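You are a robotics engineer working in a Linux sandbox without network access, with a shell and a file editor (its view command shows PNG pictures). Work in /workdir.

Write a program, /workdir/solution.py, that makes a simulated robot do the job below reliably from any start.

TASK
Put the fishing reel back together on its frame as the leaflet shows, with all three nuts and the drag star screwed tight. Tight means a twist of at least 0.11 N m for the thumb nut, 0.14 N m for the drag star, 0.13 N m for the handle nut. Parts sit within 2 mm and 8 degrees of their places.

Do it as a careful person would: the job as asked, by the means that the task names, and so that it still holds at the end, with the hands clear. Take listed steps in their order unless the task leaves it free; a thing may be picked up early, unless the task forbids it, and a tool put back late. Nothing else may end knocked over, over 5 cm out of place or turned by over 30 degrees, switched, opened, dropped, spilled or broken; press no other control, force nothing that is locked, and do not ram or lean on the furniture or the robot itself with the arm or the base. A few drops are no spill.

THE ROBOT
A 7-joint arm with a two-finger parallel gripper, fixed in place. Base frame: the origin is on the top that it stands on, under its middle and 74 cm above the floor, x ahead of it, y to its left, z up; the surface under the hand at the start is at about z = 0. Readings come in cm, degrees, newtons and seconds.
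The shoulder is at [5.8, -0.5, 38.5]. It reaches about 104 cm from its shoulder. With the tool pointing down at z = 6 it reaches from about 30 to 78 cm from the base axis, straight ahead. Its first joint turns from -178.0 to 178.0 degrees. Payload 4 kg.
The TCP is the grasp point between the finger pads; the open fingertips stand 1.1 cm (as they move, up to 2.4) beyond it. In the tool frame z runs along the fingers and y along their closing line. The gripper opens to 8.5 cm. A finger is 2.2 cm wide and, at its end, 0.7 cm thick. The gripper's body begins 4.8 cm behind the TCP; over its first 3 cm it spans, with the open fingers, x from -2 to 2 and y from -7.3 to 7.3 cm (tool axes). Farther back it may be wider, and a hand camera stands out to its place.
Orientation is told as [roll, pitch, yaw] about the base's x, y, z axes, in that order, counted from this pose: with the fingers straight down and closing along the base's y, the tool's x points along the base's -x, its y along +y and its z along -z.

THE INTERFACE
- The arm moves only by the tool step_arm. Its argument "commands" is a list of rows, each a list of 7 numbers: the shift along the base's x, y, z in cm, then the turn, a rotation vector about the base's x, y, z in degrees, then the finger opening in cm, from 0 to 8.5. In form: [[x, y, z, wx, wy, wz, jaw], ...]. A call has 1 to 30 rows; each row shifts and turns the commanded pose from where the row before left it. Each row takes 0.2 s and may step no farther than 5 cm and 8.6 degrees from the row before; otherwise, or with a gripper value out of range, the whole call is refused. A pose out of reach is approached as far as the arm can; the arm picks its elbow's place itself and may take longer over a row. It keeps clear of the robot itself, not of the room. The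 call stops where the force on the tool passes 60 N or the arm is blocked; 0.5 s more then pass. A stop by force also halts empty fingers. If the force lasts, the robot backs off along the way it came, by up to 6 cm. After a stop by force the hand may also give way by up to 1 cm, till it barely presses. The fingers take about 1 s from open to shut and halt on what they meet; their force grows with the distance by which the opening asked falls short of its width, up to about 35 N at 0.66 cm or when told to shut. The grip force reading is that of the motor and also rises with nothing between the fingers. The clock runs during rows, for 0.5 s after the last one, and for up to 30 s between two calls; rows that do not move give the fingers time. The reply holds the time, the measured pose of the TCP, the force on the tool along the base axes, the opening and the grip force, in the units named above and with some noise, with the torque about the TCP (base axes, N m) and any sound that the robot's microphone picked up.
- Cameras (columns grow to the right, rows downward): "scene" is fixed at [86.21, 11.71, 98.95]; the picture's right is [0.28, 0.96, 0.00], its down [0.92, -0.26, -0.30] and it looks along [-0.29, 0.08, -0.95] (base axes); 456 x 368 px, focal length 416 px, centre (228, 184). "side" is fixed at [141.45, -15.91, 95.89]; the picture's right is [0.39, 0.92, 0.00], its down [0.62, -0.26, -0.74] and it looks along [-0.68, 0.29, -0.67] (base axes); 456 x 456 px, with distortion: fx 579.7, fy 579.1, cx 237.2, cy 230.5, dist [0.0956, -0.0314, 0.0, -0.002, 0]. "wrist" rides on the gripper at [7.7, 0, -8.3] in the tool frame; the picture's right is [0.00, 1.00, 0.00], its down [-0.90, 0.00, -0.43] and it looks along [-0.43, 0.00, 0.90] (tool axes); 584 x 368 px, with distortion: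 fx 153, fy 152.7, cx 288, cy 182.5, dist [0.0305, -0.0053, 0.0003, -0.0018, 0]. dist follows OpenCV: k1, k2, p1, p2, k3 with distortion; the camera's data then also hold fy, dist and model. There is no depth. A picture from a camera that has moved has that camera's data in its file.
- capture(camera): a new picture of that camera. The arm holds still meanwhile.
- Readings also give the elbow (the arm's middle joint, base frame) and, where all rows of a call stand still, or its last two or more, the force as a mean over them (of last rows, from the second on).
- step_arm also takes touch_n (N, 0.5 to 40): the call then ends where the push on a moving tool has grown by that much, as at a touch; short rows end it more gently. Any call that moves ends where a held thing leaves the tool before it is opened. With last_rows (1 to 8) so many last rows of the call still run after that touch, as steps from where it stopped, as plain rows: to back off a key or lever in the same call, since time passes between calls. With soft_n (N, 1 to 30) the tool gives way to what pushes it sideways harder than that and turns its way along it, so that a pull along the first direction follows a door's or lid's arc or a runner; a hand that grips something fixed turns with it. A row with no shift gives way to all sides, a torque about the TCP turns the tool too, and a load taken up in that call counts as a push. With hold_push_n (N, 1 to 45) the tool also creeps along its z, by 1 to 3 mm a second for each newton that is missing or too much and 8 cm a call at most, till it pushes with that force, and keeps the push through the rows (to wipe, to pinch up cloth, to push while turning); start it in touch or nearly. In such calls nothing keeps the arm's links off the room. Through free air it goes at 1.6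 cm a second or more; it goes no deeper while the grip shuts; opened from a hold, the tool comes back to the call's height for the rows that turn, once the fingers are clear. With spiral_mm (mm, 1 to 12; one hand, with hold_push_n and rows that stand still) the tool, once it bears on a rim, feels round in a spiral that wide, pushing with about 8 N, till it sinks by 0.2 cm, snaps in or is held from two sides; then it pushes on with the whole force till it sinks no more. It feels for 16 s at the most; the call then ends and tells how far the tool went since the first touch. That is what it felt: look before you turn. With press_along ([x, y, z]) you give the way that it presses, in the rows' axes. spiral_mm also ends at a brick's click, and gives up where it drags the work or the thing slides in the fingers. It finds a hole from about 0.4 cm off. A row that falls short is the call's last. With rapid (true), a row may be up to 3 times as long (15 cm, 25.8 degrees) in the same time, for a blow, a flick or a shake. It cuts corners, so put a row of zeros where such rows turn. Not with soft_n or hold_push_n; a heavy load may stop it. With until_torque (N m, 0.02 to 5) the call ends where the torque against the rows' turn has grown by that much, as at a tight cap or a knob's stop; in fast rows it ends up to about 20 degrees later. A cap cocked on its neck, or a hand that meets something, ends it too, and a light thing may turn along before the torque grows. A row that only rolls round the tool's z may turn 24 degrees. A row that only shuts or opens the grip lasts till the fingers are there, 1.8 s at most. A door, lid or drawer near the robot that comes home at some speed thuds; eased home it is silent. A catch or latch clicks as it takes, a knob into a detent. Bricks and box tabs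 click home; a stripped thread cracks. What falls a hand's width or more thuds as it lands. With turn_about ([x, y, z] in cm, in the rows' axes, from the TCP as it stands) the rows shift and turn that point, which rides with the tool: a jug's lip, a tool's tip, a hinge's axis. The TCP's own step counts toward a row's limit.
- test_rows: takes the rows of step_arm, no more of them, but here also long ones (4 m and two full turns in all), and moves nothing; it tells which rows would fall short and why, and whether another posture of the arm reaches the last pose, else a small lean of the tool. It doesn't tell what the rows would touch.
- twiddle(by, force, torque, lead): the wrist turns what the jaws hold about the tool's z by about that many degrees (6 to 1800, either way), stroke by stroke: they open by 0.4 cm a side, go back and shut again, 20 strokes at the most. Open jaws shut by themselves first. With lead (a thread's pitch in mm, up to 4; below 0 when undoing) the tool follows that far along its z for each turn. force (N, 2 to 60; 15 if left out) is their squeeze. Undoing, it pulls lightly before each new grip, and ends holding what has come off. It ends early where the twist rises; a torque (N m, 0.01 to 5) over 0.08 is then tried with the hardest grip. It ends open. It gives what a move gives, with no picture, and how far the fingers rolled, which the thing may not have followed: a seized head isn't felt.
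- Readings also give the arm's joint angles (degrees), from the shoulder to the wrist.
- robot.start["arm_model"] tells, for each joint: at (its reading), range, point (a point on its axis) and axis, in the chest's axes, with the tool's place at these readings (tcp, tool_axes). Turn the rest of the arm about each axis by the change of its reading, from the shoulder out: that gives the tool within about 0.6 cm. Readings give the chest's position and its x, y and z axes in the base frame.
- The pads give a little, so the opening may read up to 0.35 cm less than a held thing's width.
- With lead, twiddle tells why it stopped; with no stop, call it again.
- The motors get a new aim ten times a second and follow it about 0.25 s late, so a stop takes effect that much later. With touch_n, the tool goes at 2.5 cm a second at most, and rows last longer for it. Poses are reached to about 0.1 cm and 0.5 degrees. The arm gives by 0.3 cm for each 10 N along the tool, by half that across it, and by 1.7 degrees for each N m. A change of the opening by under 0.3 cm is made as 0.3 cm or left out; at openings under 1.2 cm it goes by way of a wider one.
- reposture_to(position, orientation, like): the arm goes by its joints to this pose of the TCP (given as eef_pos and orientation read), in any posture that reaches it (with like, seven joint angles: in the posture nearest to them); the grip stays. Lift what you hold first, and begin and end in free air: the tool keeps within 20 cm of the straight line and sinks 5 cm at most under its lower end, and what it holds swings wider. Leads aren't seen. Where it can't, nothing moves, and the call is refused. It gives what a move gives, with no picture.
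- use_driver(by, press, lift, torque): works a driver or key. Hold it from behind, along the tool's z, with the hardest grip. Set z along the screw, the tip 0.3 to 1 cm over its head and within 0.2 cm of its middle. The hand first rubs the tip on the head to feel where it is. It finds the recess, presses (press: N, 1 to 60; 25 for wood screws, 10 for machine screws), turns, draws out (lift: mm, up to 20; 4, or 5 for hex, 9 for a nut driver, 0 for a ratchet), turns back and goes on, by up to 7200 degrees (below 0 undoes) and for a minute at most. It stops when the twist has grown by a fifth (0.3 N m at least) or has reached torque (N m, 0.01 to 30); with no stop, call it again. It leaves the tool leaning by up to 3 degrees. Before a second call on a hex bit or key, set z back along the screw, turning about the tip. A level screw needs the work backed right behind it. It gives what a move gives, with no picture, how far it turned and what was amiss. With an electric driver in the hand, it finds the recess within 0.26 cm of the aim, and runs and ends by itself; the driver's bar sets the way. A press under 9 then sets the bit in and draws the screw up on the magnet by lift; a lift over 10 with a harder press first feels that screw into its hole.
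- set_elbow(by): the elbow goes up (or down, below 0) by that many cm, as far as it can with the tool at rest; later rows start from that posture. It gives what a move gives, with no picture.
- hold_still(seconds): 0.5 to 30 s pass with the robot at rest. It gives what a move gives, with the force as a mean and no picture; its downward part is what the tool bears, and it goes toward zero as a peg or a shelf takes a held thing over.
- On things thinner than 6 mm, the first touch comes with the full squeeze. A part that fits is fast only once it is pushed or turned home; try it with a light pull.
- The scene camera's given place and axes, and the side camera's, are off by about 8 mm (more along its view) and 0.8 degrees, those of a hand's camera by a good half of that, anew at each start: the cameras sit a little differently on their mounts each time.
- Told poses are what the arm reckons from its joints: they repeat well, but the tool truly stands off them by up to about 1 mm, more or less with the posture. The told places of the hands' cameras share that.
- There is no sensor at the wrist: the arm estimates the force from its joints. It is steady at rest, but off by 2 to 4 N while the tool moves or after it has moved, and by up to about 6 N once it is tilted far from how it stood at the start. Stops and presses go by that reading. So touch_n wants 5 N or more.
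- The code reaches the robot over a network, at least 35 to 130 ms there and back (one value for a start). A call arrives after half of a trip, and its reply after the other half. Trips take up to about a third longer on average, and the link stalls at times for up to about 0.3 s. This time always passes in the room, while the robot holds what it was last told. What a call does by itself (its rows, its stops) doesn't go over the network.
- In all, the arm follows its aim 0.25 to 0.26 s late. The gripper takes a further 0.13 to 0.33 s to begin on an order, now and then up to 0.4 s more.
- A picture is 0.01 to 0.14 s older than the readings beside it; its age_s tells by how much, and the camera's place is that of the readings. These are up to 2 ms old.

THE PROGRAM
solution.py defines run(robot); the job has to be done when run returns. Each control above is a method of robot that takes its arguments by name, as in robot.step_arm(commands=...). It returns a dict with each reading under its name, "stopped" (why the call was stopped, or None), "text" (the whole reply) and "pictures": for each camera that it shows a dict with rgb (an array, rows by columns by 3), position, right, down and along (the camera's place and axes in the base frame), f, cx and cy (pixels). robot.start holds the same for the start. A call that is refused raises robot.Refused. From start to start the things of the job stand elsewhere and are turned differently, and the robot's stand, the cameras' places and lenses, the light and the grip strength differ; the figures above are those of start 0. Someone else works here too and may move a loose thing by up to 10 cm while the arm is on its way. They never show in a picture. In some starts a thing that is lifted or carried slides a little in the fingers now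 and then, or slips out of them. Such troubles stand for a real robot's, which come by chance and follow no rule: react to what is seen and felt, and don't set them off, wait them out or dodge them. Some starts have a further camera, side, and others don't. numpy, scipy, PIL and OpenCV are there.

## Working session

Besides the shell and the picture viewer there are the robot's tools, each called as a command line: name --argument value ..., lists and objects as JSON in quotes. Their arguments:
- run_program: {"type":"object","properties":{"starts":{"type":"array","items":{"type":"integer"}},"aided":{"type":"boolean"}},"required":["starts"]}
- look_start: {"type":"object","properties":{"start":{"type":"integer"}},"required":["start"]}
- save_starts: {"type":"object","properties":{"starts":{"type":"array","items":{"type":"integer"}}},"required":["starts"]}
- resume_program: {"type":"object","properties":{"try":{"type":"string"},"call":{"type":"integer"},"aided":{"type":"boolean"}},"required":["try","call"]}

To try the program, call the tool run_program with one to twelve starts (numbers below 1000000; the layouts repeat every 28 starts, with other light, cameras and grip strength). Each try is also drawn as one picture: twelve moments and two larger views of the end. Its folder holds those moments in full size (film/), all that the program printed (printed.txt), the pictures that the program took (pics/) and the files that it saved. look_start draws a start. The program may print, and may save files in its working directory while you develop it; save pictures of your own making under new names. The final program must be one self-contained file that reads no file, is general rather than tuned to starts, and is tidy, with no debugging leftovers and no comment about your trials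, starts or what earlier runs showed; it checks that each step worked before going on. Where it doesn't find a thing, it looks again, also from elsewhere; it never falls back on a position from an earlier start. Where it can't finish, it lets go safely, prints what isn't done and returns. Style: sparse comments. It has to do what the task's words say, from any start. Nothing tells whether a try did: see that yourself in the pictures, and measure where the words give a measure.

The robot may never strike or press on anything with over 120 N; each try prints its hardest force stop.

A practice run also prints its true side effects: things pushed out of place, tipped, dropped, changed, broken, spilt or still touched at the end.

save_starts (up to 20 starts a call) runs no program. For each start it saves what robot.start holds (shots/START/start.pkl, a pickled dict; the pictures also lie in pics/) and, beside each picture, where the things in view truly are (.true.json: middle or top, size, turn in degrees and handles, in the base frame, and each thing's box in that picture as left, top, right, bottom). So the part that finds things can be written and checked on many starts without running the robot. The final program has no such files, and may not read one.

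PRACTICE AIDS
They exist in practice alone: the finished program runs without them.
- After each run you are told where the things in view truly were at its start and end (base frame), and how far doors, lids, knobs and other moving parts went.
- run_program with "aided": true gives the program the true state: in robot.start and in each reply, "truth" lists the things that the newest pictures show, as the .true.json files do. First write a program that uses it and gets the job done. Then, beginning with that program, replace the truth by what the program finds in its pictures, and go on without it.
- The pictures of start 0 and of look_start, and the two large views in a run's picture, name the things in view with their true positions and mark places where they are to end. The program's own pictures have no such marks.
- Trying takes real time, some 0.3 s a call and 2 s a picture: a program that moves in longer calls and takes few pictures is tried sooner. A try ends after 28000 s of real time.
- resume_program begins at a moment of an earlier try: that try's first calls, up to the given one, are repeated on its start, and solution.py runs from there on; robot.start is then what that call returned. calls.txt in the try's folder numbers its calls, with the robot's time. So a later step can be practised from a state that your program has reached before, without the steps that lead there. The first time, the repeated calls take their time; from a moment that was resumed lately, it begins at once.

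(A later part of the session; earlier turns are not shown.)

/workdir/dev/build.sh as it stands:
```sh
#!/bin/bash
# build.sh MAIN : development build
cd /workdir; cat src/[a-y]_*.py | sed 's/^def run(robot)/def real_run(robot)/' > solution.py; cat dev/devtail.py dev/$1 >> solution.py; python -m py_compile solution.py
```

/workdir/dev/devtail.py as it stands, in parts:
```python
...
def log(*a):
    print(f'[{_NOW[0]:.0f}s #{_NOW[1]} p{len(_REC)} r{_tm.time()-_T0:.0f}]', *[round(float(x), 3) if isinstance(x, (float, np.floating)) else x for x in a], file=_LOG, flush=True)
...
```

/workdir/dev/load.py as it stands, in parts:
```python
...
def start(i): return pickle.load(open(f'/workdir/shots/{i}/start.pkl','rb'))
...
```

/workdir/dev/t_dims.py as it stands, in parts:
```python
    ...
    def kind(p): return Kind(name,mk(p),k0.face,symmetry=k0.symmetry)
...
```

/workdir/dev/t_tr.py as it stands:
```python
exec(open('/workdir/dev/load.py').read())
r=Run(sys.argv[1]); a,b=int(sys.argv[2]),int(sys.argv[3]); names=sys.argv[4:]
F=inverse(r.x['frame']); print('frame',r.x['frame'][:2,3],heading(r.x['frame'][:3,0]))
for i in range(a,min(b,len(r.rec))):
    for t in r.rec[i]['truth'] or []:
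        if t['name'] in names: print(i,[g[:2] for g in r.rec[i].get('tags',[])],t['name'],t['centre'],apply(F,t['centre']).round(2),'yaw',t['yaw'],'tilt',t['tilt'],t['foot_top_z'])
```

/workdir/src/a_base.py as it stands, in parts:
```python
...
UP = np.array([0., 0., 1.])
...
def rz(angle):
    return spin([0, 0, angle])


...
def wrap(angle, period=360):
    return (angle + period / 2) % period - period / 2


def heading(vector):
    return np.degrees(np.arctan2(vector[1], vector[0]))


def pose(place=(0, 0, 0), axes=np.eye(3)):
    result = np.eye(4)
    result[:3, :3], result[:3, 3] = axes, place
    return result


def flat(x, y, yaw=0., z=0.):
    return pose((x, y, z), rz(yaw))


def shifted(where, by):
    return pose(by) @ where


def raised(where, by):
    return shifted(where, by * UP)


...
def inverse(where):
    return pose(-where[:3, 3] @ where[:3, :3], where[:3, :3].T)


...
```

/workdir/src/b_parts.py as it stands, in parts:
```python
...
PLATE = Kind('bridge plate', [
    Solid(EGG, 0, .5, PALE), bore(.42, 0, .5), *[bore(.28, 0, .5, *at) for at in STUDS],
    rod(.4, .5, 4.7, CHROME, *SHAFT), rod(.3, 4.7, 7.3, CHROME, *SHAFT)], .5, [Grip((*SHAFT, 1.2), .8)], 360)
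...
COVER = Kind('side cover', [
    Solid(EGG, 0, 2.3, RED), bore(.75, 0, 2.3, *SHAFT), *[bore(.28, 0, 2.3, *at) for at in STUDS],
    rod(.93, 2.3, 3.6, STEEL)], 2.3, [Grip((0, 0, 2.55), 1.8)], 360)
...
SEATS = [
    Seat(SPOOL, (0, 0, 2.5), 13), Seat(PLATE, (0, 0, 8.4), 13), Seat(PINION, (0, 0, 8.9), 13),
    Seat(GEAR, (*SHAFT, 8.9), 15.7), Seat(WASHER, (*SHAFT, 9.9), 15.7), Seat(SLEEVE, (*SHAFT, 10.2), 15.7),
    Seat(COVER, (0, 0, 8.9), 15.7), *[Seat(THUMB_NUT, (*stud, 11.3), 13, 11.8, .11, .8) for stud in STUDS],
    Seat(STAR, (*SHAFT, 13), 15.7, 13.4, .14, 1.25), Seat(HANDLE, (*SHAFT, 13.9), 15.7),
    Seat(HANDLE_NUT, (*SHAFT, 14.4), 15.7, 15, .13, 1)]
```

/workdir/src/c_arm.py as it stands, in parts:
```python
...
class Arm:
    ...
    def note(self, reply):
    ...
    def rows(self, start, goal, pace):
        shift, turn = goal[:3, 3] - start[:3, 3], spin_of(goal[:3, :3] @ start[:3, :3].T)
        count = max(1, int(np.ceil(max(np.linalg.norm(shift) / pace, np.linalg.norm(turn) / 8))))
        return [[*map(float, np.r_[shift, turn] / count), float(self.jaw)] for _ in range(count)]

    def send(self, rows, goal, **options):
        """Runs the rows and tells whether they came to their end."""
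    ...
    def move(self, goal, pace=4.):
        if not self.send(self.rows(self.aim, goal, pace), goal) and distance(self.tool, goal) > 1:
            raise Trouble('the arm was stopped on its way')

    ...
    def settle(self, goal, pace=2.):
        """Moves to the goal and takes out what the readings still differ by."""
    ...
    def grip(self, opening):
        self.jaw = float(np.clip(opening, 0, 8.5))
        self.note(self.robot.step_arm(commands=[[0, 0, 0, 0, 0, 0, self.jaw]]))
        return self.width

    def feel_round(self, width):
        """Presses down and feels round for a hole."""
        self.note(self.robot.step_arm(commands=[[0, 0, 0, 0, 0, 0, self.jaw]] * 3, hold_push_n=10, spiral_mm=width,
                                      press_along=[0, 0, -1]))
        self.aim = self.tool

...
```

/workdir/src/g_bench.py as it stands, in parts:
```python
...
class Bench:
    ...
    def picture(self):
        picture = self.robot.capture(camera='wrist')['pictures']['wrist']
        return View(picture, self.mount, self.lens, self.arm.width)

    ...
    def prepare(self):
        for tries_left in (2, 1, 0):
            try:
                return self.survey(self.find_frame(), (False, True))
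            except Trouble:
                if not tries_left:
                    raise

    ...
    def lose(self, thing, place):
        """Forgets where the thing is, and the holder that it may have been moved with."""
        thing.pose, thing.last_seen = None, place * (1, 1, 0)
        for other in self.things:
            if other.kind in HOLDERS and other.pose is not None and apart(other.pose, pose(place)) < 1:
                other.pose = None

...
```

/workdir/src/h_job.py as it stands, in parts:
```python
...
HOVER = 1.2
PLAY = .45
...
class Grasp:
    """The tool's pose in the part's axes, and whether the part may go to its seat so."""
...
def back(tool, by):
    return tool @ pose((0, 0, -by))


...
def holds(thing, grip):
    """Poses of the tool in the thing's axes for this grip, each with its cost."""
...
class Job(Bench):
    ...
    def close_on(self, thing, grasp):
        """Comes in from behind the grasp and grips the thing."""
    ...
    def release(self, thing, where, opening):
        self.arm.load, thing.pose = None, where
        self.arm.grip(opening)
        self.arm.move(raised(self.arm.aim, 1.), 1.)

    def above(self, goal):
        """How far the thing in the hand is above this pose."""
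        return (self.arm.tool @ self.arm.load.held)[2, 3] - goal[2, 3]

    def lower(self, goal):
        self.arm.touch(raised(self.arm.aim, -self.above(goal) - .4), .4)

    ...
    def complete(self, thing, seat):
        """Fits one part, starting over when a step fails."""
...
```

```bash
cd /workdir; for s in 0 10; do echo == $s; sed -n '/gripped bridge plate/,/DONE bridge plate/p' runs/015_start$s/log.txt | grep -E "spiral_mm|touch_n|foot|slide|gripped|SPIRAL|grasp|TROUBLE" | sed 's/q \[[^]]*\]//; s/; the commanded pose.*//; s/.press_along.: \[0, 0, -1\]//' | cut -c1-360; grep "grasp bridge" runs/015_start$s/log.txt | head -1; done; python dev/t_tr.py 015_start0 22 31 'bridge plate' 'line spool' | cut -c1-200
```

```text
== 0
[163s #66 p23 r394] gripped bridge plate 0.81 0.031
[171s #71 p24 r408] slide bridge plate 0.096 -0.089
[178s #76 p24 r417]    . step 16 {'touch_n': 8.0} p [49.98, 26.26, 14.7] o [-0.1, 0.0, -90.2] F [0.0, 2.2, 2.1] w 0.81 g 34.8  ["stopped in row 10: the force on the tool changed by as much as was asked
[178s #76 p24 r417] foot bridge plate 2.67
[181s #77 p24 r422]    . step 3 {'hold_push_n': 10, 'spiral_mm': 4, } p [50.0, 25.92, 13.64] o [0.2, 1.4, -89.9] F [0.5, 1.4, 2.1] w 0.81 g 35.0  ['mean force: [-0.81, -0.35, 5.93]', 'the tool went since the first touch: [0.0, -0.33, -1.04]', 'stopped in row 3: it sank and bears again, or is held from two sides
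[182s #78 p24 r425]    . step 6 {'touch_n': 8.0} p [50.0, 25.92, 13.64] o [0.1, 1.5, -89.9] F [1.0, 1.9, 1.1] w 0.81 g 34.8  ["stopped in row 3: the force on the tool changed by as much as was asked
[182s #78 p24 r425] SPIRAL bridge plate 1.684
[190s #79 p24 r437]    . step 3 {'hold_push_n': 10, 'spiral_mm': 4, } p [50.01, 25.88, 13.62] o [-0.1, 2.5, -90.0] F [-0.5, 1.4, 2.6] w 0.81 g 35.1  ['mean force: [0.0, 1.49, 8.18]', 'the tool went since the first touch: [0.01, -0.04, -0.02]', 'stopped in row 3: it sank and bears again, or is held from two sides
[192s #80 p24 r439]    . step 6 {'touch_n': 8.0} p [50.01, 25.88, 13.62] o [-0.1, 2.5, -90.0] F [0.0, 1.6, 1.8] w 0.81 g 34.9  ["stopped in row 3: the force on the tool changed by as much as was asked
[192s #80 p24 r439] SPIRAL bridge plate 1.715
[209s #81 p24 r467]    . step 3 {'hold_push_n': 10, 'spiral_mm': 7, } p [49.95, 25.78, 13.56] o [0.0, 4.5, -91.3] F [9.7, 11.7, 5.0] w 0.81 g 34.8  ['mean force: [-0.53, 1.84, 8.1]', 'the tool went since the first touch: [-0.01, -0.09, -0.04]']
[210s #82 p24 r470]    . step 6 {'touch_n': 8.0} p [49.96, 25.78, 13.56] o [-0.1, 4.5, -91.2] F [-1.6, 2.1, 3.1] w 0.81 g 34.5  ["stopped in row 3: the force on the tool changed by as much as was asked
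[210s #82 p24 r470] SPIRAL bridge plate 1.76
[212s #83 p24 r472] TROUBLE the bridge plate did not go on
[218s #86 p24 r482]    . step 8 {'touch_n': 8.0} p [51.85, 0.1, 3.51] o [-0.1, 0.2, -120.1] F [-1.1, -0.4, 2.9] w 0.81 g 34.8  ["stopped in row 8: the force on the tool changed by as much as was asked
[230s #95 p27 r500] grasp bridge plate direct True tilt 0.0 0.0 opening 1.9 of 12 r 47.066
[241s #101 p28 r510]    . step 4 {'touch_n': 8.0} p [51.78, 0.24, 3.61] o [0.1, 0.0, -179.1] F [-1.3, 1.9, 2.4] w 1.89 g 0.1  
[242s #103 p29 r513] gripped bridge plate 0.81 0.031
[248s #108 p30 r524] slide bridge plate 0.077 -0.053
[256s #113 p30 r536]    . step 16 {'touch_n': 8.0} p [49.96, 26.26, 12.07] o [0.0, -0.2, -150.3] F [-0.7, 0.7, 4.0] w 0.81 g 35.0  ["stopped in row 16: the force on the tool changed by as much as was asked
[256s #113 p30 r536] foot bridge plate 0.029
[256s #114 p31 r538] slide bridge plate 0.11 -0.038
[153s #58 p21 r382] grasp bridge plate direct True tilt 0.0 0.0 opening 1.9 of 12 r 35.978
== 10
[170s #67 p23 r390] gripped bridge plate 0.8 0.12
[180s #72 p24 r408] slide bridge plate 0.223 0.22
[186s #77 p24 r417]    . step 16 {'touch_n': 8.0} p [52.22, -2.64, 16.12] o [-0.1, -8.2, -74.6] F [-0.3, 0.2, -1.3] w 0.8 g 23.8  ["stopped in row 7: the force on the tool changed by as much as was asked
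[186s #77 p24 r417] foot bridge plate 3.964
[195s #78 p24 r433]    . step 3 {'hold_push_n': 10, 'spiral_mm': 4, } p [52.14, -2.37, 14.8] o [0.0, -7.1, -74.5] F [0.8, -0.7, 1.9] w 0.8 g 23.9  ['mean force: [0.46, -0.18, 6.55]', 'the tool went since the first touch: [-0.12, 0.22, -1.27]', 'stopped in row 3: it sank and bears again, or is held from two sides
[196s #79 p24 r435]    . step 8 {'touch_n': 8.0} p [52.14, -2.38, 14.8] o [0.0, -7.1, -74.6] F [0.5, -0.6, 1.8] w 0.8 g 24.0  ["stopped in row 3: the force on the tool changed by as much as was asked
[196s #79 p24 r435] SPIRAL bridge plate 2.688
[208s #80 p24 r454]    . step 3 {'hold_push_n': 10, 'spiral_mm': 4, } p [52.29, -2.63, 14.27] o [-2.5, -7.9, -74.6] F [0.5, -0.3, 1.7] w 0.8 g 23.7  ['mean force: [-0.78, -0.49, 7.37]', 'the tool went since the first touch: [0.13, -0.24, -0.52]', 'stopped in row 3: it sank and bears again, or is held from two sides
[209s #81 p24 r457]    . step 7 {'touch_n': 8.0} p [52.29, -2.63, 14.25] o [-2.5, -7.8, -74.5] F [0.0, 0.0, 1.9] w 0.8 g 24.0  ["stopped in row 3: the force on the tool changed by as much as was asked
[209s #81 p24 r457] SPIRAL bridge plate 2.174
[226s #82 p24 r485]    . step 3 {'hold_push_n': 10, 'spiral_mm': 7, } p [52.51, -2.6, 13.81] o [-6.5, -6.7, -70.2] F [-4.0, 3.9, 8.1] w 0.8 g 23.7  ['mean force: [0.13, 1.05, 7.37]', 'the tool went since the first touch: [0.2, 0.01, -0.42]']
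[228s #83 p24 r487]    . step 6 {'touch_n': 8.0} p [52.52, -2.61, 13.79] o [-6.6, -6.6, -70.1] F [-0.3, 1.9, -0.1] w 0.8 g 23.7  ["stopped in row 3: the force on the tool changed by as much as was asked
[228s #83 p24 r487] SPIRAL bridge plate 1.886
[229s #84 p24 r489] TROUBLE the bridge plate did not go on
[236s #87 p24 r500]    . step 8 {'touch_n': 8.0} p [56.95, -26.94, 3.6] o [0.2, -8.1, -105.0] F [0.2, 2.5, 0.8] w 0.8 g 24.0  
[248s #96 p27 r520] grasp bridge plate direct True tilt 0.0 0.0 opening 1.9 of 12 r 56.131
[262s #105 p28 r532]    . step 4 {'touch_n': 8.0} p [56.93, -27.11, 3.61] o [0.1, -0.1, 148.8] F [0.0, 0.5, 0.4] w 1.93 g 0.0  
[263s #107 p29 r535] gripped bridge plate 0.8 0.244
[269s #112 p30 r545] slide bridge plate 0.157 0.052
[272s #114 p30 r549]    . step 16 {'touch_n': 8.0} p [52.24, -2.68, 16.06] o [-0.1, 0.0, -179.7] F [-1.4, 0.8, -0.6] w 0.8 g 23.9  ["stopped in row 7: the force on the tool changed by as much as was asked
[272s #114 p30 r549] foot bridge plate 4.024
[278s #115 p30 r558]    . step 3 {'hold_push_n': 10, 'spiral_mm': 4, } p [52.2, -2.48, 11.98] o [0.0, -0.7, -179.8] F [-0.5, -1.0, -0.6] w 0.8 g 23.7  ['mean force: [-0.52, 0.58, 3.42]', 'the tool went since the first touch: [-0.05, 0.22, -4.03]', 'stopped in row 3: it sank and bears again, or is held from two sides
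[278s #116 p30 r559]    . step 1 {'touch_n': 8.0} p [52.21, -2.48, 11.98] o [0.0, -0.7, -179.8] F [-2.4, -0.9, 5.5] w 0.8 g 23.5  
[278s #116 p30 r559] SPIRAL bridge plate -0.036
[278s #117 p31 r561] slide bridge plate 0.275 0.208
[154s #58 p21 r374] grasp bridge plate direct True tilt 8.0 8.0 opening 1.9 of 12 r 24.888
frame [49.933 29.067] 0.15830106377713551
22 [('hand', 'bridge plate')] line spool [50.0, 29.0, 6.6] [ 0.07 -0.07  6.6 ] yaw 119.0 tilt 0 [2.5, 10.6]
22 [('hand', 'bridge plate')] bridge plate [42.1, -0.6, 3.7] [ -7.92 -29.65   3.7 ] yaw -93.0 tilt 0 [0.0, 7.3]
23 [('hand', 'bridge plate')] line spool [50.0, 29.0, 6.6] [ 0.07 -0.07  6.6 ] yaw 119.0 tilt 0 [2.5, 10.6]
23 [('hand', 'bridge plate')] bridge plate [50.0, 28.7, 17.8] [ 0.07 -0.37 17.8 ] yaw -1.0 tilt 0 [14.2, 21.5]
24 [('look', 'bridge plate')] line spool [50.0, 29.0, 6.6] [ 0.07 -0.07  6.6 ] yaw 119.0 tilt 0 [2.5, 10.6]
24 [('look', 'bridge plate')] bridge plate [53.1, 2.2, 3.7] [  3.09 -26.88   3.7 ] yaw -29.0 tilt 0 [0.0, 7.3]
25 [] line spool [50.0, 29.0, 6.6] [ 0.07 -0.07  6.6 ] yaw 119.0 tilt 0 [2.5, 10.6]
25 [] bridge plate [53.1, 2.2, 3.7] [  3.09 -26.88   3.7 ] yaw -29.0 tilt 0 [0.0, 7.3]
26 [] line spool [50.0, 29.0, 6.6] [ 0.07 -0.07  6.6 ] yaw 119.0 tilt 0 [2.5, 10.6]
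26 [] bridge plate [53.1, 2.2, 3.7] [  3.09 -26.88   3.7 ] yaw -29.0 tilt 0 [0.0, 7.3]
27 [('pre', 'bridge plate')] line spool [50.0, 29.0, 6.6] [ 0.07 -0.07  6.6 ] yaw 119.0 tilt 0 [2.5, 10.6]
27 [('pre', 'bridge plate')] bridge plate [53.1, 2.2, 3.7] [  3.09 -26.88   3.7 ] yaw -29.0 tilt 0 [0.0, 7.3]
28 [('hand', 'bridge plate')] line spool [50.0, 29.0, 6.6] [ 0.07 -0.07  6.6 ] yaw 119.0 tilt 0 [2.5, 10.6]
28 [('hand', 'bridge plate')] bridge plate [53.1, 2.2, 3.7] [  3.09 -26.88   3.7 ] yaw -29.0 tilt 0 [0.0, 7.3]
29 [('hand', 'bridge plate')] line spool [50.0, 29.0, 6.6] [ 0.07 -0.07  6.6 ] yaw 119.0 tilt 0 [2.5, 10.6]
29 [('hand', 'bridge plate')] bridge plate [50.0, 28.6, 17.8] [ 0.07 -0.47 17.8 ] yaw 0.0 tilt 0 [14.1, 21.4]
30 [('hand', 'bridge plate')] line spool [50.0, 29.0, 6.6] [ 0.07 -0.07  6.6 ] yaw 119.0 tilt 0 [2.5, 10.6]
30 [('hand', 'bridge plate')] bridge plate [50.1, 28.6, 12.1] [ 0.17 -0.47 12.1 ] yaw 0.0 tilt 0 [8.4, 15.7]
```

```bash
cd /workdir; cat > dev/m_ease.py <<'EOF'

EXTRA = {}
def T(name):
    ts = [t for t in _TRUTH if t['name'] == name]
    return ts[0] if ts else None
def dev_main(robot):
    job = Job(robot); arm = job.arm; job.prepare()
    EXTRA.update(lens=job.lens, mount=job.mount, frame=job.frame, leaflet=job.leaflet)
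    rng = np.random.default_rng(int(abs(job.frame[0, 3]) * 1000))
    def call(rows, **k):
        arm.note(robot.step_arm(commands=[[*map(float, r), arm.jaw] for r in rows], **k)); arm.aim = arm.tool
    def untilt(axes):
        arm.move(pose(arm.aim[:3, 3] + UP * .15, axes), 1.)
    def A(n, goal, start, engaged): arm.feel_round((4, 4, 7, 7)[n])
    def B(n, goal, start, engaged):
        if n > 1 or not engaged: arm.feel_round(3); untilt(start[:3, :3])
        g = raised(arm.aim, -job.above(goal) - .3); arm.send(arm.rows(arm.aim, g, .4), g, touch_n=18)
    def C(n, goal, start, engaged): arm.feel_round((1.5, 1.5, 2.5, 4)[n] if engaged else 4); untilt(start[:3, :3])
    def D(n, goal, start, engaged):
        if not engaged: arm.feel_round(4); untilt(start[:3, :3])
        k = int((job.above(goal) + .3) / .25) + 1
        call([[0, 0, -.25, 0, 0, 0]] * k, soft_n=3, touch_n=15); untilt(start[:3, :3])
    def E(n, goal, start, engaged):
        r = (.12, .18, .25, .3)[n]; a = np.linspace(0, 4 * np.pi, 25); env = np.minimum(1, np.minimum(a, 4 * np.pi - a) / 1.5)
        path = np.c_[r * env * np.cos(a), r * env * np.sin(a), 0 * a, 0 * a, 0 * a, 1.5 * env * np.sin(1.5 * a)]
        call(np.diff(path, axis=0), hold_push_n=7, press_along=[0, 0, -1]); untilt(start[:3, :3])
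    def F(n, goal, start, engaged):
        if not engaged: arm.feel_round(4); untilt(start[:3, :3])
        else: return True
    def G(n, goal, start, engaged): arm.feel_round((4, 4, 4, 7)[n]); untilt(start[:3, :3])
    for thing, seat in zip(job.things, SEATS[:7]):
        if seat.kind in (PLATE, COVER):
            job.complete(thing, seat); goal = thing.pose; name = seat.kind.name; g = seat.kind.grips[0]
            hold = inverse(goal) @ raised(arm.aim, -1.); count = 0; caught = 0
            while caught < 18 and count < 30:
                try:
                    if thing.fitted:
                        job.picture(); t = T(name)
                        lifted = t['foot_top_z'][0] - seat.rest
                        thing.pose = raised(goal, lifted if lifted > .25 else 0); thing.fitted = False
                        ideal = next(h for h, c in holds(thing, g) if c == 0 and abs(wrap(heading((goal @ h)[:3, 0]) - heading(arm.aim[:3, 0]))) < 8)
                        arm.grip(g.width + 1.1); arm.move(back(thing.pose @ ideal, 4))
                        job.close_on(thing, Grasp(ideal, g.width, g.width + 1.1, True))
                        arm.move(raised(arm.aim, seat.entry + HOVER - seat.rest - max(0, lifted)), 1.)
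                    elif not arm.load:
                        job.complete(thing, seat); continue
                    else:
                        job.complete(thing, seat); continue
                    a = rng.uniform(0, 360); r = rng.uniform(.08, .25); yaw = rng.uniform(-1.5, 1.5); count += 1
                    hover = raised(shifted(goal @ flat(0, 0, yaw), rz(a) @ (r, 0, 0)), seat.entry + HOVER - seat.rest) @ inverse(arm.load.held)
                    arm.settle(hover); t0 = _NOW[0]; job.lower(goal); hs = [job.above(goal)]; S = None
                    if hs[0] > PLAY:
                        S = (A, B, C, D, E, F, G)[(caught + int(job.frame[0, 3] * 100)) % 7]; caught += 1
                        for n in range(4):
                            if S(n, goal, hover, job.above(goal) < (3.4 if seat.kind is PLATE else 3.3)): hs.append(-9); break
                            job.lower(goal); hs.append(job.above(goal))
                            if hs[-1] <= PLAY: break
                    dt = _NOW[0] - t0; off = (arm.tool - hover)[:2, 3]
                    if hs[-1] <= PLAY:
                        job.release(thing, goal, arm.width + .85); thing.fitted = True; job.picture(); t = T(name)
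                        res = (t['centre'][2], t['tilt'], t['foot_top_z'])
                    else:
                        arm.move(raised(arm.aim, hover[2, 3] - arm.aim[2, 3]), 1.); res = 'FAIL'
                    log('TRIAL', name.split()[-1], S.__name__ if S else '-', 'r', r, 'yaw', yaw, 'hs', np.array(hs), 'dt', dt, 'off', np.linalg.norm(off), 'res', res)
                except Slip:
                    log('SLIP'); job.lose(thing, arm.tool[:3, 3]); thing.fitted = False
                except (Trouble, StopIteration) as e:
                    log('TROUBLE', repr(e)); count += 3
                    if not arm.load and thing.pose is not None: thing.fitted = True; arm.move(raised(arm.aim, 1))
        if not thing.fitted: job.complete(thing, seat)
        else: thing.pose = goal
    print('done')
EOF
dev/build.sh m_ease.py
```

```text
(no output)
```

run_program --starts '[0,2,3,4,7,9,10,13,15,22,25,26]' --aided true

```text
start 0: the program ran to its end; ended at 980 s after 562 calls; force stops 0; side effects: none; picture: runs/016_start0/film.png
truly, at the start (base frame, cm): line spool middle [50.5, 41.7, 4.1], turned 149.0 degrees; bridge plate middle [42.1, -0.6, 3.7], turned -93.0 degrees; pinion middle [22.5, 18.6, 0.7], turned 43.0 degrees; main gear middle [36.6, 13.0, 0.5], turned -36.0 degrees; drag washer middle [28.8, 21.4, 1.7], turned 37.0 degrees; drag sleeve middle [51.5, 15.1, 1.4], turned -96.0 degrees; side cover middle [68.2, 30.7, 1.9], turned -14.0 degrees; paddle handle middle [87.2, 33.7, 1.6], turned -126.0 degrees; thumb nut middle [77.4, 40.8, 0.8], turned 115.0 degrees; thumb nut middle [59.1, 33.3, 0.8], turned -134.0 degrees; drag star middle [78.7, 20.9, 0.5], turned -134.0 degrees; handle nut middle [58.0, 14.3,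 0.9], turned -89.0 degrees
truly, at the end (base frame, cm): line spool middle [50.0, 29.1, 6.6], turned 135.0 degrees; bridge plate middle [48.9, 27.8, 14.8], turned -7.0 degrees; pinion middle [22.5, 18.6, 0.7], turned 43.0 degrees; main gear middle [36.6, 13.0, 0.5], turned -36.0 degrees; drag washer middle [28.8, 21.4, 1.7], turned 37.0 degrees; drag sleeve middle [46.8, 15.5, 1.4], turned -103.0 degrees; side cover middle [68.2, 30.7, 1.9], turned -14.0 degrees; paddle handle middle [87.2, 33.7, 1.6], turned -126.0 degrees; thumb nut middle [77.4, 40.8, 0.8], turned 115.0 degrees; thumb nut middle [59.1, 33.3, 0.8], turned -134.0 degrees; drag star middle [78.7, 20.9, 0.5], turned -134.0 degrees; handle nut middle [58.6, 14.5, 0.9], turned -87.0 degrees
EXC "solution.py", line 1328, in take
    above = self.locate(thing)
  File "solution.py", line 1187, in locate
    self.seek(thing)
    ~~~~~~~~~^^^^^^^
  File "solution.py", line 1159, in seek
    raise Impasse(f'the {thing.kind.name} was not found')
<run_path>.Impasse: the bridge plate was not found

start 2: the program ran to its end; ended at 1807 s after 1081 calls; force stops 0; side effects: none; picture: runs/016_start2/film.png
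truly, at the start (base frame, cm): line spool middle [1.0, 40.6, 4.1], turned 99.0 degrees; bridge plate middle [42.6, 12.6, 3.7], turned 61.0 degrees; pinion middle [38.5, 42.3, 0.7], turned -105.0 degrees; main gear middle [50.5, 47.7, 0.5], turned 0.0 degrees; drag washer middle [10.4, 30.0, 1.7], turned 4.0 degrees; drag sleeve middle [65.1, 48.9, 1.4], turned 68.0 degrees; side cover middle [73.9, 23.3, 1.9], turned -101.0 degrees; paddle handle middle [78.4, 36.5, 1.6], turned 8.0 degrees; thumb nut middle [43.9, 48.1, 0.8], turned -148.0 degrees; thumb nut middle [54.0, 32.4, 0.8], turned -157.0 degrees; drag star middle [88.2, 28.9, 0.5], turned -54.0 degrees; handle nut middle [60.2, 44.9, 0.9], turned 13.0 degrees
truly, at the end (base frame, cm): line spool middle [45.0, 33.5, 6.7], turned 15.0 degrees; bridge plate middle [46.4, 25.2, 5.4], turned -31.0 degrees; pinion middle [45.0, 33.2, 9.0], turned -121.0 degrees; main gear middle [44.8, 30.6, 8.4], turned 47.0 degrees; drag washer middle [45.0, 30.5, 9.1], turned -10.0 degrees; drag sleeve middle [44.8, 30.4, 10.6], turned 60.0 degrees; side cover middle [45.0, 33.6, 11.3], turned 1.0 degrees; paddle handle middle [78.4, 36.5, 1.6], turned 8.0 degrees; thumb nut middle [43.9, 48.1, 0.8], turned -148.0 degrees; thumb nut middle [54.0, 32.4, 0.8], turned -157.0 degrees; drag star middle [88.2, 28.9, 0.5], turned -54.0 degrees; handle nut middle [60.2, 44.9, 0.9], turned 13.0 degrees; spool block middle [26.0, 42.0, 0.7], turned 0.0 degrees; leaflet middle [48.0, 63.9, 13.3], turned 1.0 degrees; washer peg middle [10.4, 30.0, 1.1], turned 4.0 degrees
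done

start 3: the program ran to its end; ended at 2256 s after 1475 calls; force stops 0; side effects: none; picture: runs/016_start3/film.png
truly, at the start (base frame, cm): line spool middle [46.2, 44.8, 4.1], turned -29.0 degrees; bridge plate middle [84.4, 20.5, 3.7], turned -100.0 degrees; pinion middle [27.0, 23.1, 0.7], turned -65.0 degrees; main gear middle [62.3, 55.2, 0.5], turned 37.0 degrees; drag washer middle [78.2, 50.0, 1.7], turned 163.0 degrees; drag sleeve middle [35.5, 47.9, 1.4], turned -134.0 degrees; side cover middle [0.4, 35.8, 1.9], turned -155.0 degrees; paddle handle middle [25.2, 60.8, 1.6], turned -73.0 degrees; thumb nut middle [32.8, 32.7, 0.8], turned 166.0 degrees; thumb nut middle [34.2, 55.7, 0.8], turned -78.0 degrees; drag star middle [28.0, 45.4, 0.5], turned -156.0 degrees; handle nut middle [54.5, 36.0, 0.9], turned -84.0 degrees
truly, at the end (base frame, cm): line spool middle [45.0, 36.0, 6.6], turned -59.0 degrees; bridge plate middle [45.0, 36.4, 12.1], turned -180.0 degrees; pinion middle [45.0, 36.0, 9.6], turned 9.0 degrees; main gear middle [45.0, 38.7, 9.4], turned 82.0 degrees; drag washer middle [45.0, 38.8, 10.1], turned 166.0 degrees; drag sleeve middle [45.0, 38.8, 11.6], turned -137.0 degrees; side cover middle [45.0, 36.4, 10.8], turned -180.0 degrees; paddle handle middle [25.2, 60.8, 1.6], turned -73.0 degrees; thumb nut middle [32.8, 32.7, 0.8], turned 166.0 degrees; thumb nut middle [34.2, 55.7, 0.8], turned -78.0 degrees; drag star middle [28.0, 45.4, 0.5], turned -156.0 degrees; handle nut middle [54.5, 36.0, 0.9], turned -84.0 degrees; spool block middle [64.0, 28.0, 0.7], turned -180.0 degrees; leaflet middle [44.5, 4.2, 13.3], turned -179.0 degrees; washer peg middle [78.2, 50.0, 1.1], turned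 163.0 degrees
done

start 4: the program ran to its end; ended at 656 s after 407 calls; force stops 0; side effects: none; picture: runs/016_start4/film.png
truly, at the start (base frame, cm): line spool middle [53.8, -23.0, 4.1], turned -133.0 degrees; bridge plate middle [25.4, -19.2, 3.7], turned 6.0 degrees; pinion middle [63.5, -12.1, 0.7], turned 168.0 degrees; main gear middle [36.0, -35.2, 0.5], turned -135.0 degrees; drag washer middle [44.1, -23.9, 1.7], turned 15.0 degrees; drag sleeve middle [45.3, -12.6, 1.4], turned 109.0 degrees; side cover middle [59.8, 13.9, 1.9], turned -130.0 degrees; paddle handle middle [70.0, 26.3, 1.6], turned 98.0 degrees; thumb nut middle [54.8, -11.4, 0.8], turned -152.0 degrees; thumb nut middle [73.7, 17.8, 0.8], turned 121.0 degrees; drag star middle [68.5, -15.4, 0.5], turned 55.0 degrees; handle nut middle [43.8, 6.1, 0.9], turned -79.0 degrees; washer peg middle [44.1, -23.9, 1.1], turned 15.0 degrees; spool block middle [31.1, -8.5, 0.7], turned 45.0 degrees
truly, at the end (base frame, cm): line spool middle [50.2, -0.7, 6.6], turned -74.0 degrees; bridge plate middle [50.5, -1.0, 12.1], turned 46.0 degrees; pinion middle [50.2, -0.7, 9.6], turned 166.0 degrees; main gear middle [52.1, -2.6, 9.4], turned -152.0 degrees; drag washer middle [52.1, -2.6, 10.1], turned 23.0 degrees; drag sleeve middle [52.2, -2.5, 11.6], turned 129.0 degrees; side cover middle [50.5, -0.9, 10.8], turned 44.0 degrees; paddle handle middle [70.0, 26.3, 1.6], turned 98.0 degrees; thumb nut middle [54.8, -11.4, 0.8], turned -152.0 degrees; thumb nut middle [73.7, 17.8, 0.8], turned 121.0 degrees; drag star middle [68.5, -15.4, 0.5], turned 55.0 degrees; handle nut middle [43.8, 6.1, 0.9], turned -79.0 degrees; spool block middle [31.1, -8.5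, 0.7], turned 45.0 degrees; leaflet middle [30.4, 22.5, 13.3], turned 42.0 degrees; washer peg middle [44.1, -23.9, 1.1], turned 15.0 degrees
done

start 7: the program ran to its end; ended at 2077 s after 1025 calls; force stops 0; side effects: surf pinion is still touched; picture: runs/016_start7/film.png
truly, at the start (base frame, cm): line spool middle [29.1, 28.0, 4.1], turned -128.0 degrees; bridge plate middle [33.4, 46.5, 3.7], turned -147.0 degrees; pinion middle [38.5, 15.8, 0.7], turned 26.0 degrees; main gear middle [15.6, 50.6, 0.5], turned 110.0 degrees; drag washer middle [11.1, 29.4, 1.7], turned 2.0 degrees; drag sleeve middle [17.4, 29.6, 1.4], turned -27.0 degrees; side cover middle [77.6, 37.1, 1.9], turned 144.0 degrees; paddle handle middle [77.9, 16.6, 1.6], turned -99.0 degrees; thumb nut middle [30.4, 35.4, 0.8], turned -34.0 degrees; thumb nut middle [50.5, 9.9, 0.8], turned 106.0 degrees; drag star middle [61.0, 38.6, 0.5], turned 108.0 degrees; handle nut middle [47.0, 50.7, 0.9], turned 134.0 degrees
truly, at the end (base frame, cm): line spool middle [40.0, 33.9, 6.6], turned -157.0 degrees; bridge plate middle [38.4, 32.5, 14.4], turned -14.0 degrees; pinion middle [41.3, 34.6, 14.8], turned 51.0 degrees; main gear middle [15.6, 50.6, 0.5], turned 110.0 degrees; drag washer middle [11.1, 29.4, 1.7], turned 2.0 degrees; drag sleeve middle [17.4, 29.6, 1.4], turned -27.0 degrees; side cover middle [77.6, 37.1, 1.9], turned 144.0 degrees; paddle handle middle [77.9, 16.6, 1.6], turned -99.0 degrees; thumb nut middle [30.4, 35.4, 0.8], turned -34.0 degrees; thumb nut middle [50.5, 9.9, 0.8], turned 106.0 degrees; drag star middle [61.0, 38.6, 0.5], turned 108.0 degrees; handle nut middle [47.0, 50.7, 0.9], turned 134.0 degrees; spool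 block middle [21.0, 42.0, 0.7], turned 0.0 degrees; leaflet middle [33.0, 66.4, 13.3], turned -3.0 degrees; washer peg middle [11.1, 29.4, 1.1], turned 2.0 degrees
EXC ot))
         ~~~~~~~~^^^^^^^^^^^^^^
  File "solution.py", line 1614, in dev_main
    if not thing.fitted: job.complete(thing, seat)
                         ~~~~~~~~~~~~^^^^^^^^^^^^^
  File "solution.py", line 1470, in complete
    raise Impasse(reason)
<run_path>.Impasse: the pinion did not go on

start 9: the program ran to its end; ended at 1188 s after 813 calls; force stops 0; side effects: none; picture: runs/016_start9/film.png
truly, at the start (base frame, cm): line spool middle [75.1, 15.0, 4.1], turned -139.0 degrees; bridge plate middle [44.9, 15.9, 3.7], turned 36.0 degrees; pinion middle [62.2, 21.5, 0.7], turned 28.0 degrees; main gear middle [55.7, -11.6, 0.5], turned -170.0 degrees; drag washer middle [41.5, -11.4, 1.7], turned 59.0 degrees; drag sleeve middle [71.1, 22.5, 1.4], turned 5.0 degrees; side cover middle [69.6, 6.0, 1.9], turned -58.0 degrees; paddle handle middle [80.7, 35.5, 1.6], turned -130.0 degrees; thumb nut middle [76.1, 38.9, 0.8], turned -98.0 degrees; thumb nut middle [63.9, 25.6, 0.8], turned 70.0 degrees; drag star middle [70.0, 36.5, 0.5], turned -152.0 degrees; handle nut middle [77.2, 0.4, 0.9], turned -113.0 degrees; washer peg middle [41.5, -11.4, 1.1], turned 59.0 degrees; spool block middle [38.2, 5.7, 0.7], turned 45.0 degrees
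truly, at the end (base frame, cm): line spool middle [57.2, 13.5, 6.6], turned -48.0 degrees; bridge plate middle [57.6, 13.1, 12.1], turned 45.0 degrees; pinion middle [57.3, 13.4, 9.6], turned 57.0 degrees; main gear middle [59.3, 11.6, 9.4], turned 161.0 degrees; drag washer middle [59.3, 11.5, 10.1], turned 73.0 degrees; drag sleeve middle [59.3, 11.5, 11.6], turned 5.0 degrees; side cover middle [57.6, 13.2, 10.8], turned 45.0 degrees; paddle handle middle [80.7, 35.5, 1.6], turned -130.0 degrees; thumb nut middle [76.1, 38.9, 0.8], turned -98.0 degrees; thumb nut middle [63.9, 25.6, 0.8], turned 70.0 degrees; drag star middle [70.0, 36.5, 0.5], turned -152.0 degrees; handle nut middle [77.2, 0.4, 0.9], turned -113.0 degrees; leaflet middle [36.2, 31.6, 13.3], turned 44.0 degrees; spool block middle [38.2, 5.7, 0.7], turned 45.0 degrees; washer peg middle [41.5, -11.4, 1.1], turned 59.0 degrees
done

start 10: the program ran to its end; ended at 1309 s after 926 calls; force stops 0; side effects: none; picture: runs/016_start10/film.png
truly, at the start (base frame, cm): line spool middle [61.5, -9.0, 4.1], turned -152.0 degrees; bridge plate middle [16.8, -22.3, 3.7], turned -128.0 degrees; pinion middle [44.8, -20.1, 0.7], turned -19.0 degrees; main gear middle [52.3, -13.5, 0.5], turned 49.0 degrees; drag washer middle [40.2, -30.3, 1.7], turned 68.0 degrees; drag sleeve middle [39.1, -2.5, 1.4], turned 1.0 degrees; side cover middle [61.4, 9.4, 1.9], turned -49.0 degrees; paddle handle middle [67.6, 20.9, 1.6], turned 84.0 degrees; thumb nut middle [58.2, 24.4, 0.8], turned 32.0 degrees; thumb nut middle [74.8, 33.3, 0.8], turned 124.0 degrees; drag star middle [77.6, 0.4, 0.5], turned -61.0 degrees; handle nut middle [41.5, -12.0, 0.9], turned 91.0 degrees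; spool block middle [31.1, -8.5, 0.7], turned 45.0 degrees; leaflet middle [34.6, 24.8, 13.3], turned 53.0 degrees; washer peg middle [40.2, -30.3, 1.1], turned 68.0 degrees
truly, at the end (base frame, cm): line spool middle [50.2, -0.7, 6.6], turned -106.0 degrees; bridge plate middle [50.5, -0.9, 12.1], turned 45.0 degrees; pinion middle [50.3, -0.7, 9.6], turned -6.0 degrees; main gear middle [52.1, -2.5, 9.4], turned 33.0 degrees; drag washer middle [52.2, -2.6, 10.1], turned 92.0 degrees; drag sleeve middle [52.2, -2.5, 11.6], turned 2.0 degrees; side cover middle [50.6, -1.0, 11.7], turned 48.0 degrees; paddle handle middle [67.6, 20.9, 1.6], turned 84.0 degrees; thumb nut middle [58.2, 24.4, 0.8], turned 32.0 degrees; thumb nut middle [74.8, 33.3, 0.8], turned 124.0 degrees; drag star middle [77.6, 0.4, 0.5], turned -61.0 degrees; handle nut middle [41.5, -12.0, 0.9], turned 91.0 degrees; spool block middle [31.1, -8.5, 0.7], turned 45.0 degrees; leaflet middle [34.6, 24.8, 13.3], turned 53.0 degrees; washer peg middle [40.2, -30.3, 1.1], turned 68.0 degrees
done

start 13: the program ran to its end; ended at 964 s after 665 calls; force stops 0; side effects: none; picture: runs/016_start13/film.png
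truly, at the start (base frame, cm): line spool middle [37.4, 42.8, 4.1], turned -70.0 degrees; bridge plate middle [-0.7, 37.2, 3.7], turned 79.0 degrees; pinion middle [29.8, 18.9, 0.7], turned -57.0 degrees; main gear middle [28.8, 41.7, 0.5], turned 137.0 degrees; drag washer middle [16.8, 34.7, 1.7], turned -1.0 degrees; drag sleeve middle [72.9, 38.7, 1.4], turned -50.0 degrees; side cover middle [59.8, 39.5, 1.9], turned 7.0 degrees; paddle handle middle [61.4, 9.2, 1.6], turned 68.0 degrees; thumb nut middle [44.1, 22.7, 0.8], turned 89.0 degrees; thumb nut middle [52.6, 26.0, 0.8], turned -100.0 degrees; drag star middle [67.2, 19.1, 0.5], turned -174.0 degrees; handle nut middle [32.8, 26.5, 0.9], turned -169.0 degrees; spool block middle [21.0, 42.0, 0.7], turned 0.0 degrees; washer peg middle [16.8, 34.7, 1.1], turned -1.0 degrees; leaflet middle [49.5, 64.6, 13.3], turned 3.0 degrees
truly, at the end (base frame, cm): line spool middle [40.0, 34.0, 6.6], turned -115.0 degrees; bridge plate middle [40.1, 33.7, 12.1], turned 0.0 degrees; pinion middle [40.1, 34.0, 9.6], turned 17.0 degrees; main gear middle [40.0, 31.3, 9.4], turned 129.0 degrees; drag washer middle [40.1, 31.3, 10.1], turned 4.0 degrees; drag sleeve middle [40.1, 31.3, 11.6], turned 4.0 degrees; side cover middle [40.0, 33.7, 10.9], turned 0.0 degrees; paddle handle middle [61.4, 9.2, 1.6], turned 68.0 degrees; thumb nut middle [44.1, 22.7, 0.8], turned 89.0 degrees; thumb nut middle [52.6, 26.0, 0.8], turned -100.0 degrees; drag star middle [67.2, 19.1, 0.5], turned -174.0 degrees; handle nut middle [32.8, 26.5, 0.9], turned -169.0 degrees; spool block middle [21.0, 42.0, 0.7], turned 0.0 degrees; washer peg middle [16.8, 34.7, 1.1], turned -1.0 degrees; leaflet middle [49.5, 64.6, 13.3],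 turned 3.0 degrees
done

start 15: the program ran to its end; ended at 826 s after 526 calls; force stops 0; side effects: none; picture: runs/016_start15/film.png
truly, at the start (base frame, cm): line spool middle [53.6, 35.3, 4.1], turned 89.0 degrees; bridge plate middle [15.3, 34.4, 3.7], turned -152.0 degrees; pinion middle [39.4, 40.0, 0.7], turned -158.0 degrees; main gear middle [38.9, 32.6, 0.5], turned 170.0 degrees; drag washer middle [13.7, 22.4, 1.7], turned 15.0 degrees; drag sleeve middle [84.6, 21.5, 1.4], turned 45.0 degrees; side cover middle [57.0, -1.1, 1.9], turned 72.0 degrees; paddle handle middle [72.2, 6.5, 1.6], turned -140.0 degrees; thumb nut middle [48.6, 7.5, 0.8], turned 32.0 degrees; thumb nut middle [46.0, 35.7, 0.8], turned 12.0 degrees; drag star middle [71.2, 31.3, 0.5], turned -96.0 degrees; handle nut middle [29.8, 14.8, 0.9], turned 17.0 degrees
truly, at the end (base frame, cm): line spool middle [50.0, 24.0, 6.6], turned 75.0 degrees; bridge plate middle [49.9, 23.6, 12.1], turned -1.0 degrees; pinion middle [49.9, 24.0, 9.6], turned -144.0 degrees; main gear middle [49.9, 21.3, 9.4], turned -145.0 degrees; drag washer middle [49.9, 21.3, 10.1], turned 3.0 degrees; drag sleeve middle [45.9, -10.9, 1.4], turned -28.0 degrees; side cover middle [50.2, 23.6, 12.2], turned 2.0 degrees; paddle handle middle [72.2, 6.5, 1.6], turned -140.0 degrees; thumb nut middle [48.6, 7.5, 0.8], turned 32.0 degrees; thumb nut middle [46.0, 35.7, 0.8], turned 12.0 degrees; drag star middle [71.2, 31.3, 0.5], turned -96.0 degrees; handle nut middle [29.8, 14.8, 0.9], turned 17.0 degrees; spool block middle [31.0, 32.0, 0.7], turned 0.0 degrees; leaflet middle [49.5, 55.4, 13.3], turned 5.0 degrees; washer peg middle [13.7, 22.4, 1.1], turned 15.0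 degrees
done

start 22: the program ran to its end; ended at 460 s after 247 calls; force stops 0; side effects: surf bridge is still touched; picture: runs/016_start22/film.png
truly, at the start (base frame, cm): line spool middle [1.2, 37.9, 4.1], turned 149.0 degrees; bridge plate middle [33.9, 16.0, 3.7], turned -50.0 degrees; pinion middle [36.5, 35.9, 0.7], turned -80.0 degrees; main gear middle [34.1, 30.0, 0.5], turned -77.0 degrees; drag washer middle [22.5, 25.2, 1.7], turned -29.0 degrees; drag sleeve middle [51.7, 9.4, 1.4], turned 80.0 degrees; side cover middle [69.9, 34.8, 1.9], turned 108.0 degrees; paddle handle middle [46.1, 42.9, 1.6], turned -17.0 degrees; thumb nut middle [49.5, 19.3, 0.8], turned 157.0 degrees; thumb nut middle [78.5, 37.5, 0.8], turned -104.0 degrees; drag star middle [62.4, 16.5, 0.5], turned 65.0 degrees; handle nut middle [46.7, 35.8, 0.9], turned -81.0 degrees
truly, at the end (base frame, cm): line spool middle [45.0, 29.0, 6.6], turned 41.0 degrees; bridge plate middle [48.5, -0.9, 3.7], turned -45.0 degrees; pinion middle [36.5, 35.9, 0.7], turned -80.0 degrees; main gear middle [34.1, 30.0, 0.5], turned -77.0 degrees; drag washer middle [22.5, 25.2, 1.7], turned -29.0 degrees; drag sleeve middle [52.7, 11.2, 1.4], turned 81.0 degrees; side cover middle [69.9, 34.8, 1.9], turned 108.0 degrees; paddle handle middle [46.1, 42.9, 1.6], turned -17.0 degrees; thumb nut middle [49.5, 19.3, 0.8], turned 157.0 degrees; thumb nut middle [78.5, 37.5, 0.8], turned -104.0 degrees; drag star middle [62.4, 16.5, 0.5], turned 65.0 degrees; handle nut middle [46.7, 35.8, 0.9], turned -81.0 degrees; washer peg middle [22.5, 25.2, 1.1], turned -29.0 degrees
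EXC    try: dev_main(Proxy(robot))
         ~~~~~~~~^^^^^^^^^^^^^^
  File "solution.py", line 1592, in dev_main
    job.complete(thing, seat); continue
    ~~~~~~~~~~~~^^^^^^^^^^^^^
  File "solution.py", line 1470, in complete
    raise Impasse(reason)
<run_path>.Impasse: the arm fell short of its goal

start 25: the program ran to its end; ended at 1722 s after 1203 calls; force stops 0; side effects: none; picture: runs/016_start25/film.png
truly, at the start (base frame, cm): line spool middle [42.1, -1.9, 4.1], turned 87.0 degrees; bridge plate middle [17.2, 27.2, 3.7], turned 111.0 degrees; pinion middle [61.7, 13.1, 0.7], turned -63.0 degrees; main gear middle [38.8, 10.4, 0.5], turned 25.0 degrees; drag washer middle [17.6, -8.7, 1.7], turned -35.0 degrees; drag sleeve middle [53.4, -12.0, 1.4], turned 40.0 degrees; side cover middle [65.7, 22.8, 1.9], turned -101.0 degrees; paddle handle middle [67.2, -2.7, 1.6], turned 112.0 degrees; thumb nut middle [74.2, 1.9, 0.8], turned 174.0 degrees; thumb nut middle [83.6, 4.1, 0.8], turned 70.0 degrees; drag star middle [90.0, 1.3, 0.5], turned 150.0 degrees; handle nut middle [57.2, 0.3, 0.9], turned -161.0 degrees; leaflet middle [47.4, 42.0, 13.3], turned -3.0 degrees; spool block middle [31.0, 17.0, 0.7], turned 0.0 degrees
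truly, at the end (base frame, cm): line spool middle [50.0, 9.0, 6.6], turned 103.0 degrees; bridge plate middle [50.0, 8.6, 12.1], turned 1.0 degrees; pinion middle [50.0, 8.9, 9.6], turned 47.0 degrees; main gear middle [50.1, 6.3, 9.4], turned 91.0 degrees; drag washer middle [50.1, 6.3, 10.1], turned -42.0 degrees; drag sleeve middle [50.1, 6.2, 11.6], turned 91.0 degrees; side cover middle [50.1, 8.5, 11.6], turned 2.0 degrees; paddle handle middle [67.2, -2.7, 1.6], turned 112.0 degrees; thumb nut middle [74.2, 1.9, 0.8], turned 174.0 degrees; thumb nut middle [83.6, 4.1, 0.8], turned 70.0 degrees; drag star middle [90.0, 1.3, 0.5], turned 150.0 degrees; handle nut middle [57.2, 0.3, 0.9], turned -161.0 degrees; spool block middle [31.0, 17.0, 0.7], turned 0.0 degrees; leaflet middle [47.4, 42.0, 13.3], turned -3.0 degrees; washer peg middle [17.6, -8.7, 1.1], turned -35.0 degrees
done

start 26: the program ran to its end; ended at 474 s after 233 calls; force stops 0; side effects: none; picture: runs/016_start26/film.png
truly, at the start (base frame, cm): line spool middle [64.1, 30.0, 4.1], turned -136.0 degrees; bridge plate middle [50.1, 29.8, 3.7], turned 134.0 degrees; pinion middle [66.0, 13.8, 0.7], turned 113.0 degrees; main gear middle [63.6, 2.1, 0.5], turned 62.0 degrees; drag washer middle [69.4, 34.3, 1.7], turned -139.0 degrees; drag sleeve middle [67.4, 18.2, 1.4], turned -128.0 degrees; side cover middle [31.8, -20.0, 1.9], turned 132.0 degrees; paddle handle middle [14.9, 6.1, 1.6], turned -50.0 degrees; thumb nut middle [43.3, 17.4, 0.8], turned 141.0 degrees; thumb nut middle [44.2, 11.9, 0.8], turned 23.0 degrees; drag star middle [45.3, -1.7, 0.5], turned 49.0 degrees; handle nut middle [59.6, 20.9, 0.9], turned -138.0 degrees; washer peg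 middle [69.4, 34.3, 1.1], turned -139.0 degrees
truly, at the end (base frame, cm): line spool middle [55.8, 7.8, 6.6], turned -75.0 degrees; bridge plate middle [55.6, 8.0, 12.1], turned -135.0 degrees; pinion middle [55.8, 7.8, 9.6], turned 0.0 degrees; main gear middle [53.9, 9.7, 9.4], turned 28.0 degrees; drag washer middle [54.0, 9.7, 10.1], turned -177.0 degrees; drag sleeve middle [73.2, 16.9, 2.8], turned -155.0 degrees; side cover middle [31.8, -20.0, 1.9], turned 132.0 degrees; paddle handle middle [14.9, 6.1, 1.6], turned -50.0 degrees; thumb nut middle [43.3, 17.4, 0.8], turned 141.0 degrees; thumb nut middle [44.2, 11.9, 0.8], turned 23.0 degrees; drag star middle [45.3, -1.7, 0.5], turned 49.0 degrees; handle nut middle [59.6, 20.9, 0.9], turned -138.0 degrees
EXC  "solution.py", line 1328, in take
    above = self.locate(thing)
  File "solution.py", line 1187, in locate
    self.seek(thing)
    ~~~~~~~~~^^^^^^^
  File "solution.py", line 1159, in seek
    raise Impasse(f'the {thing.kind.name} was not found')
<run_path>.Impasse: the drag sleeve was not found
```

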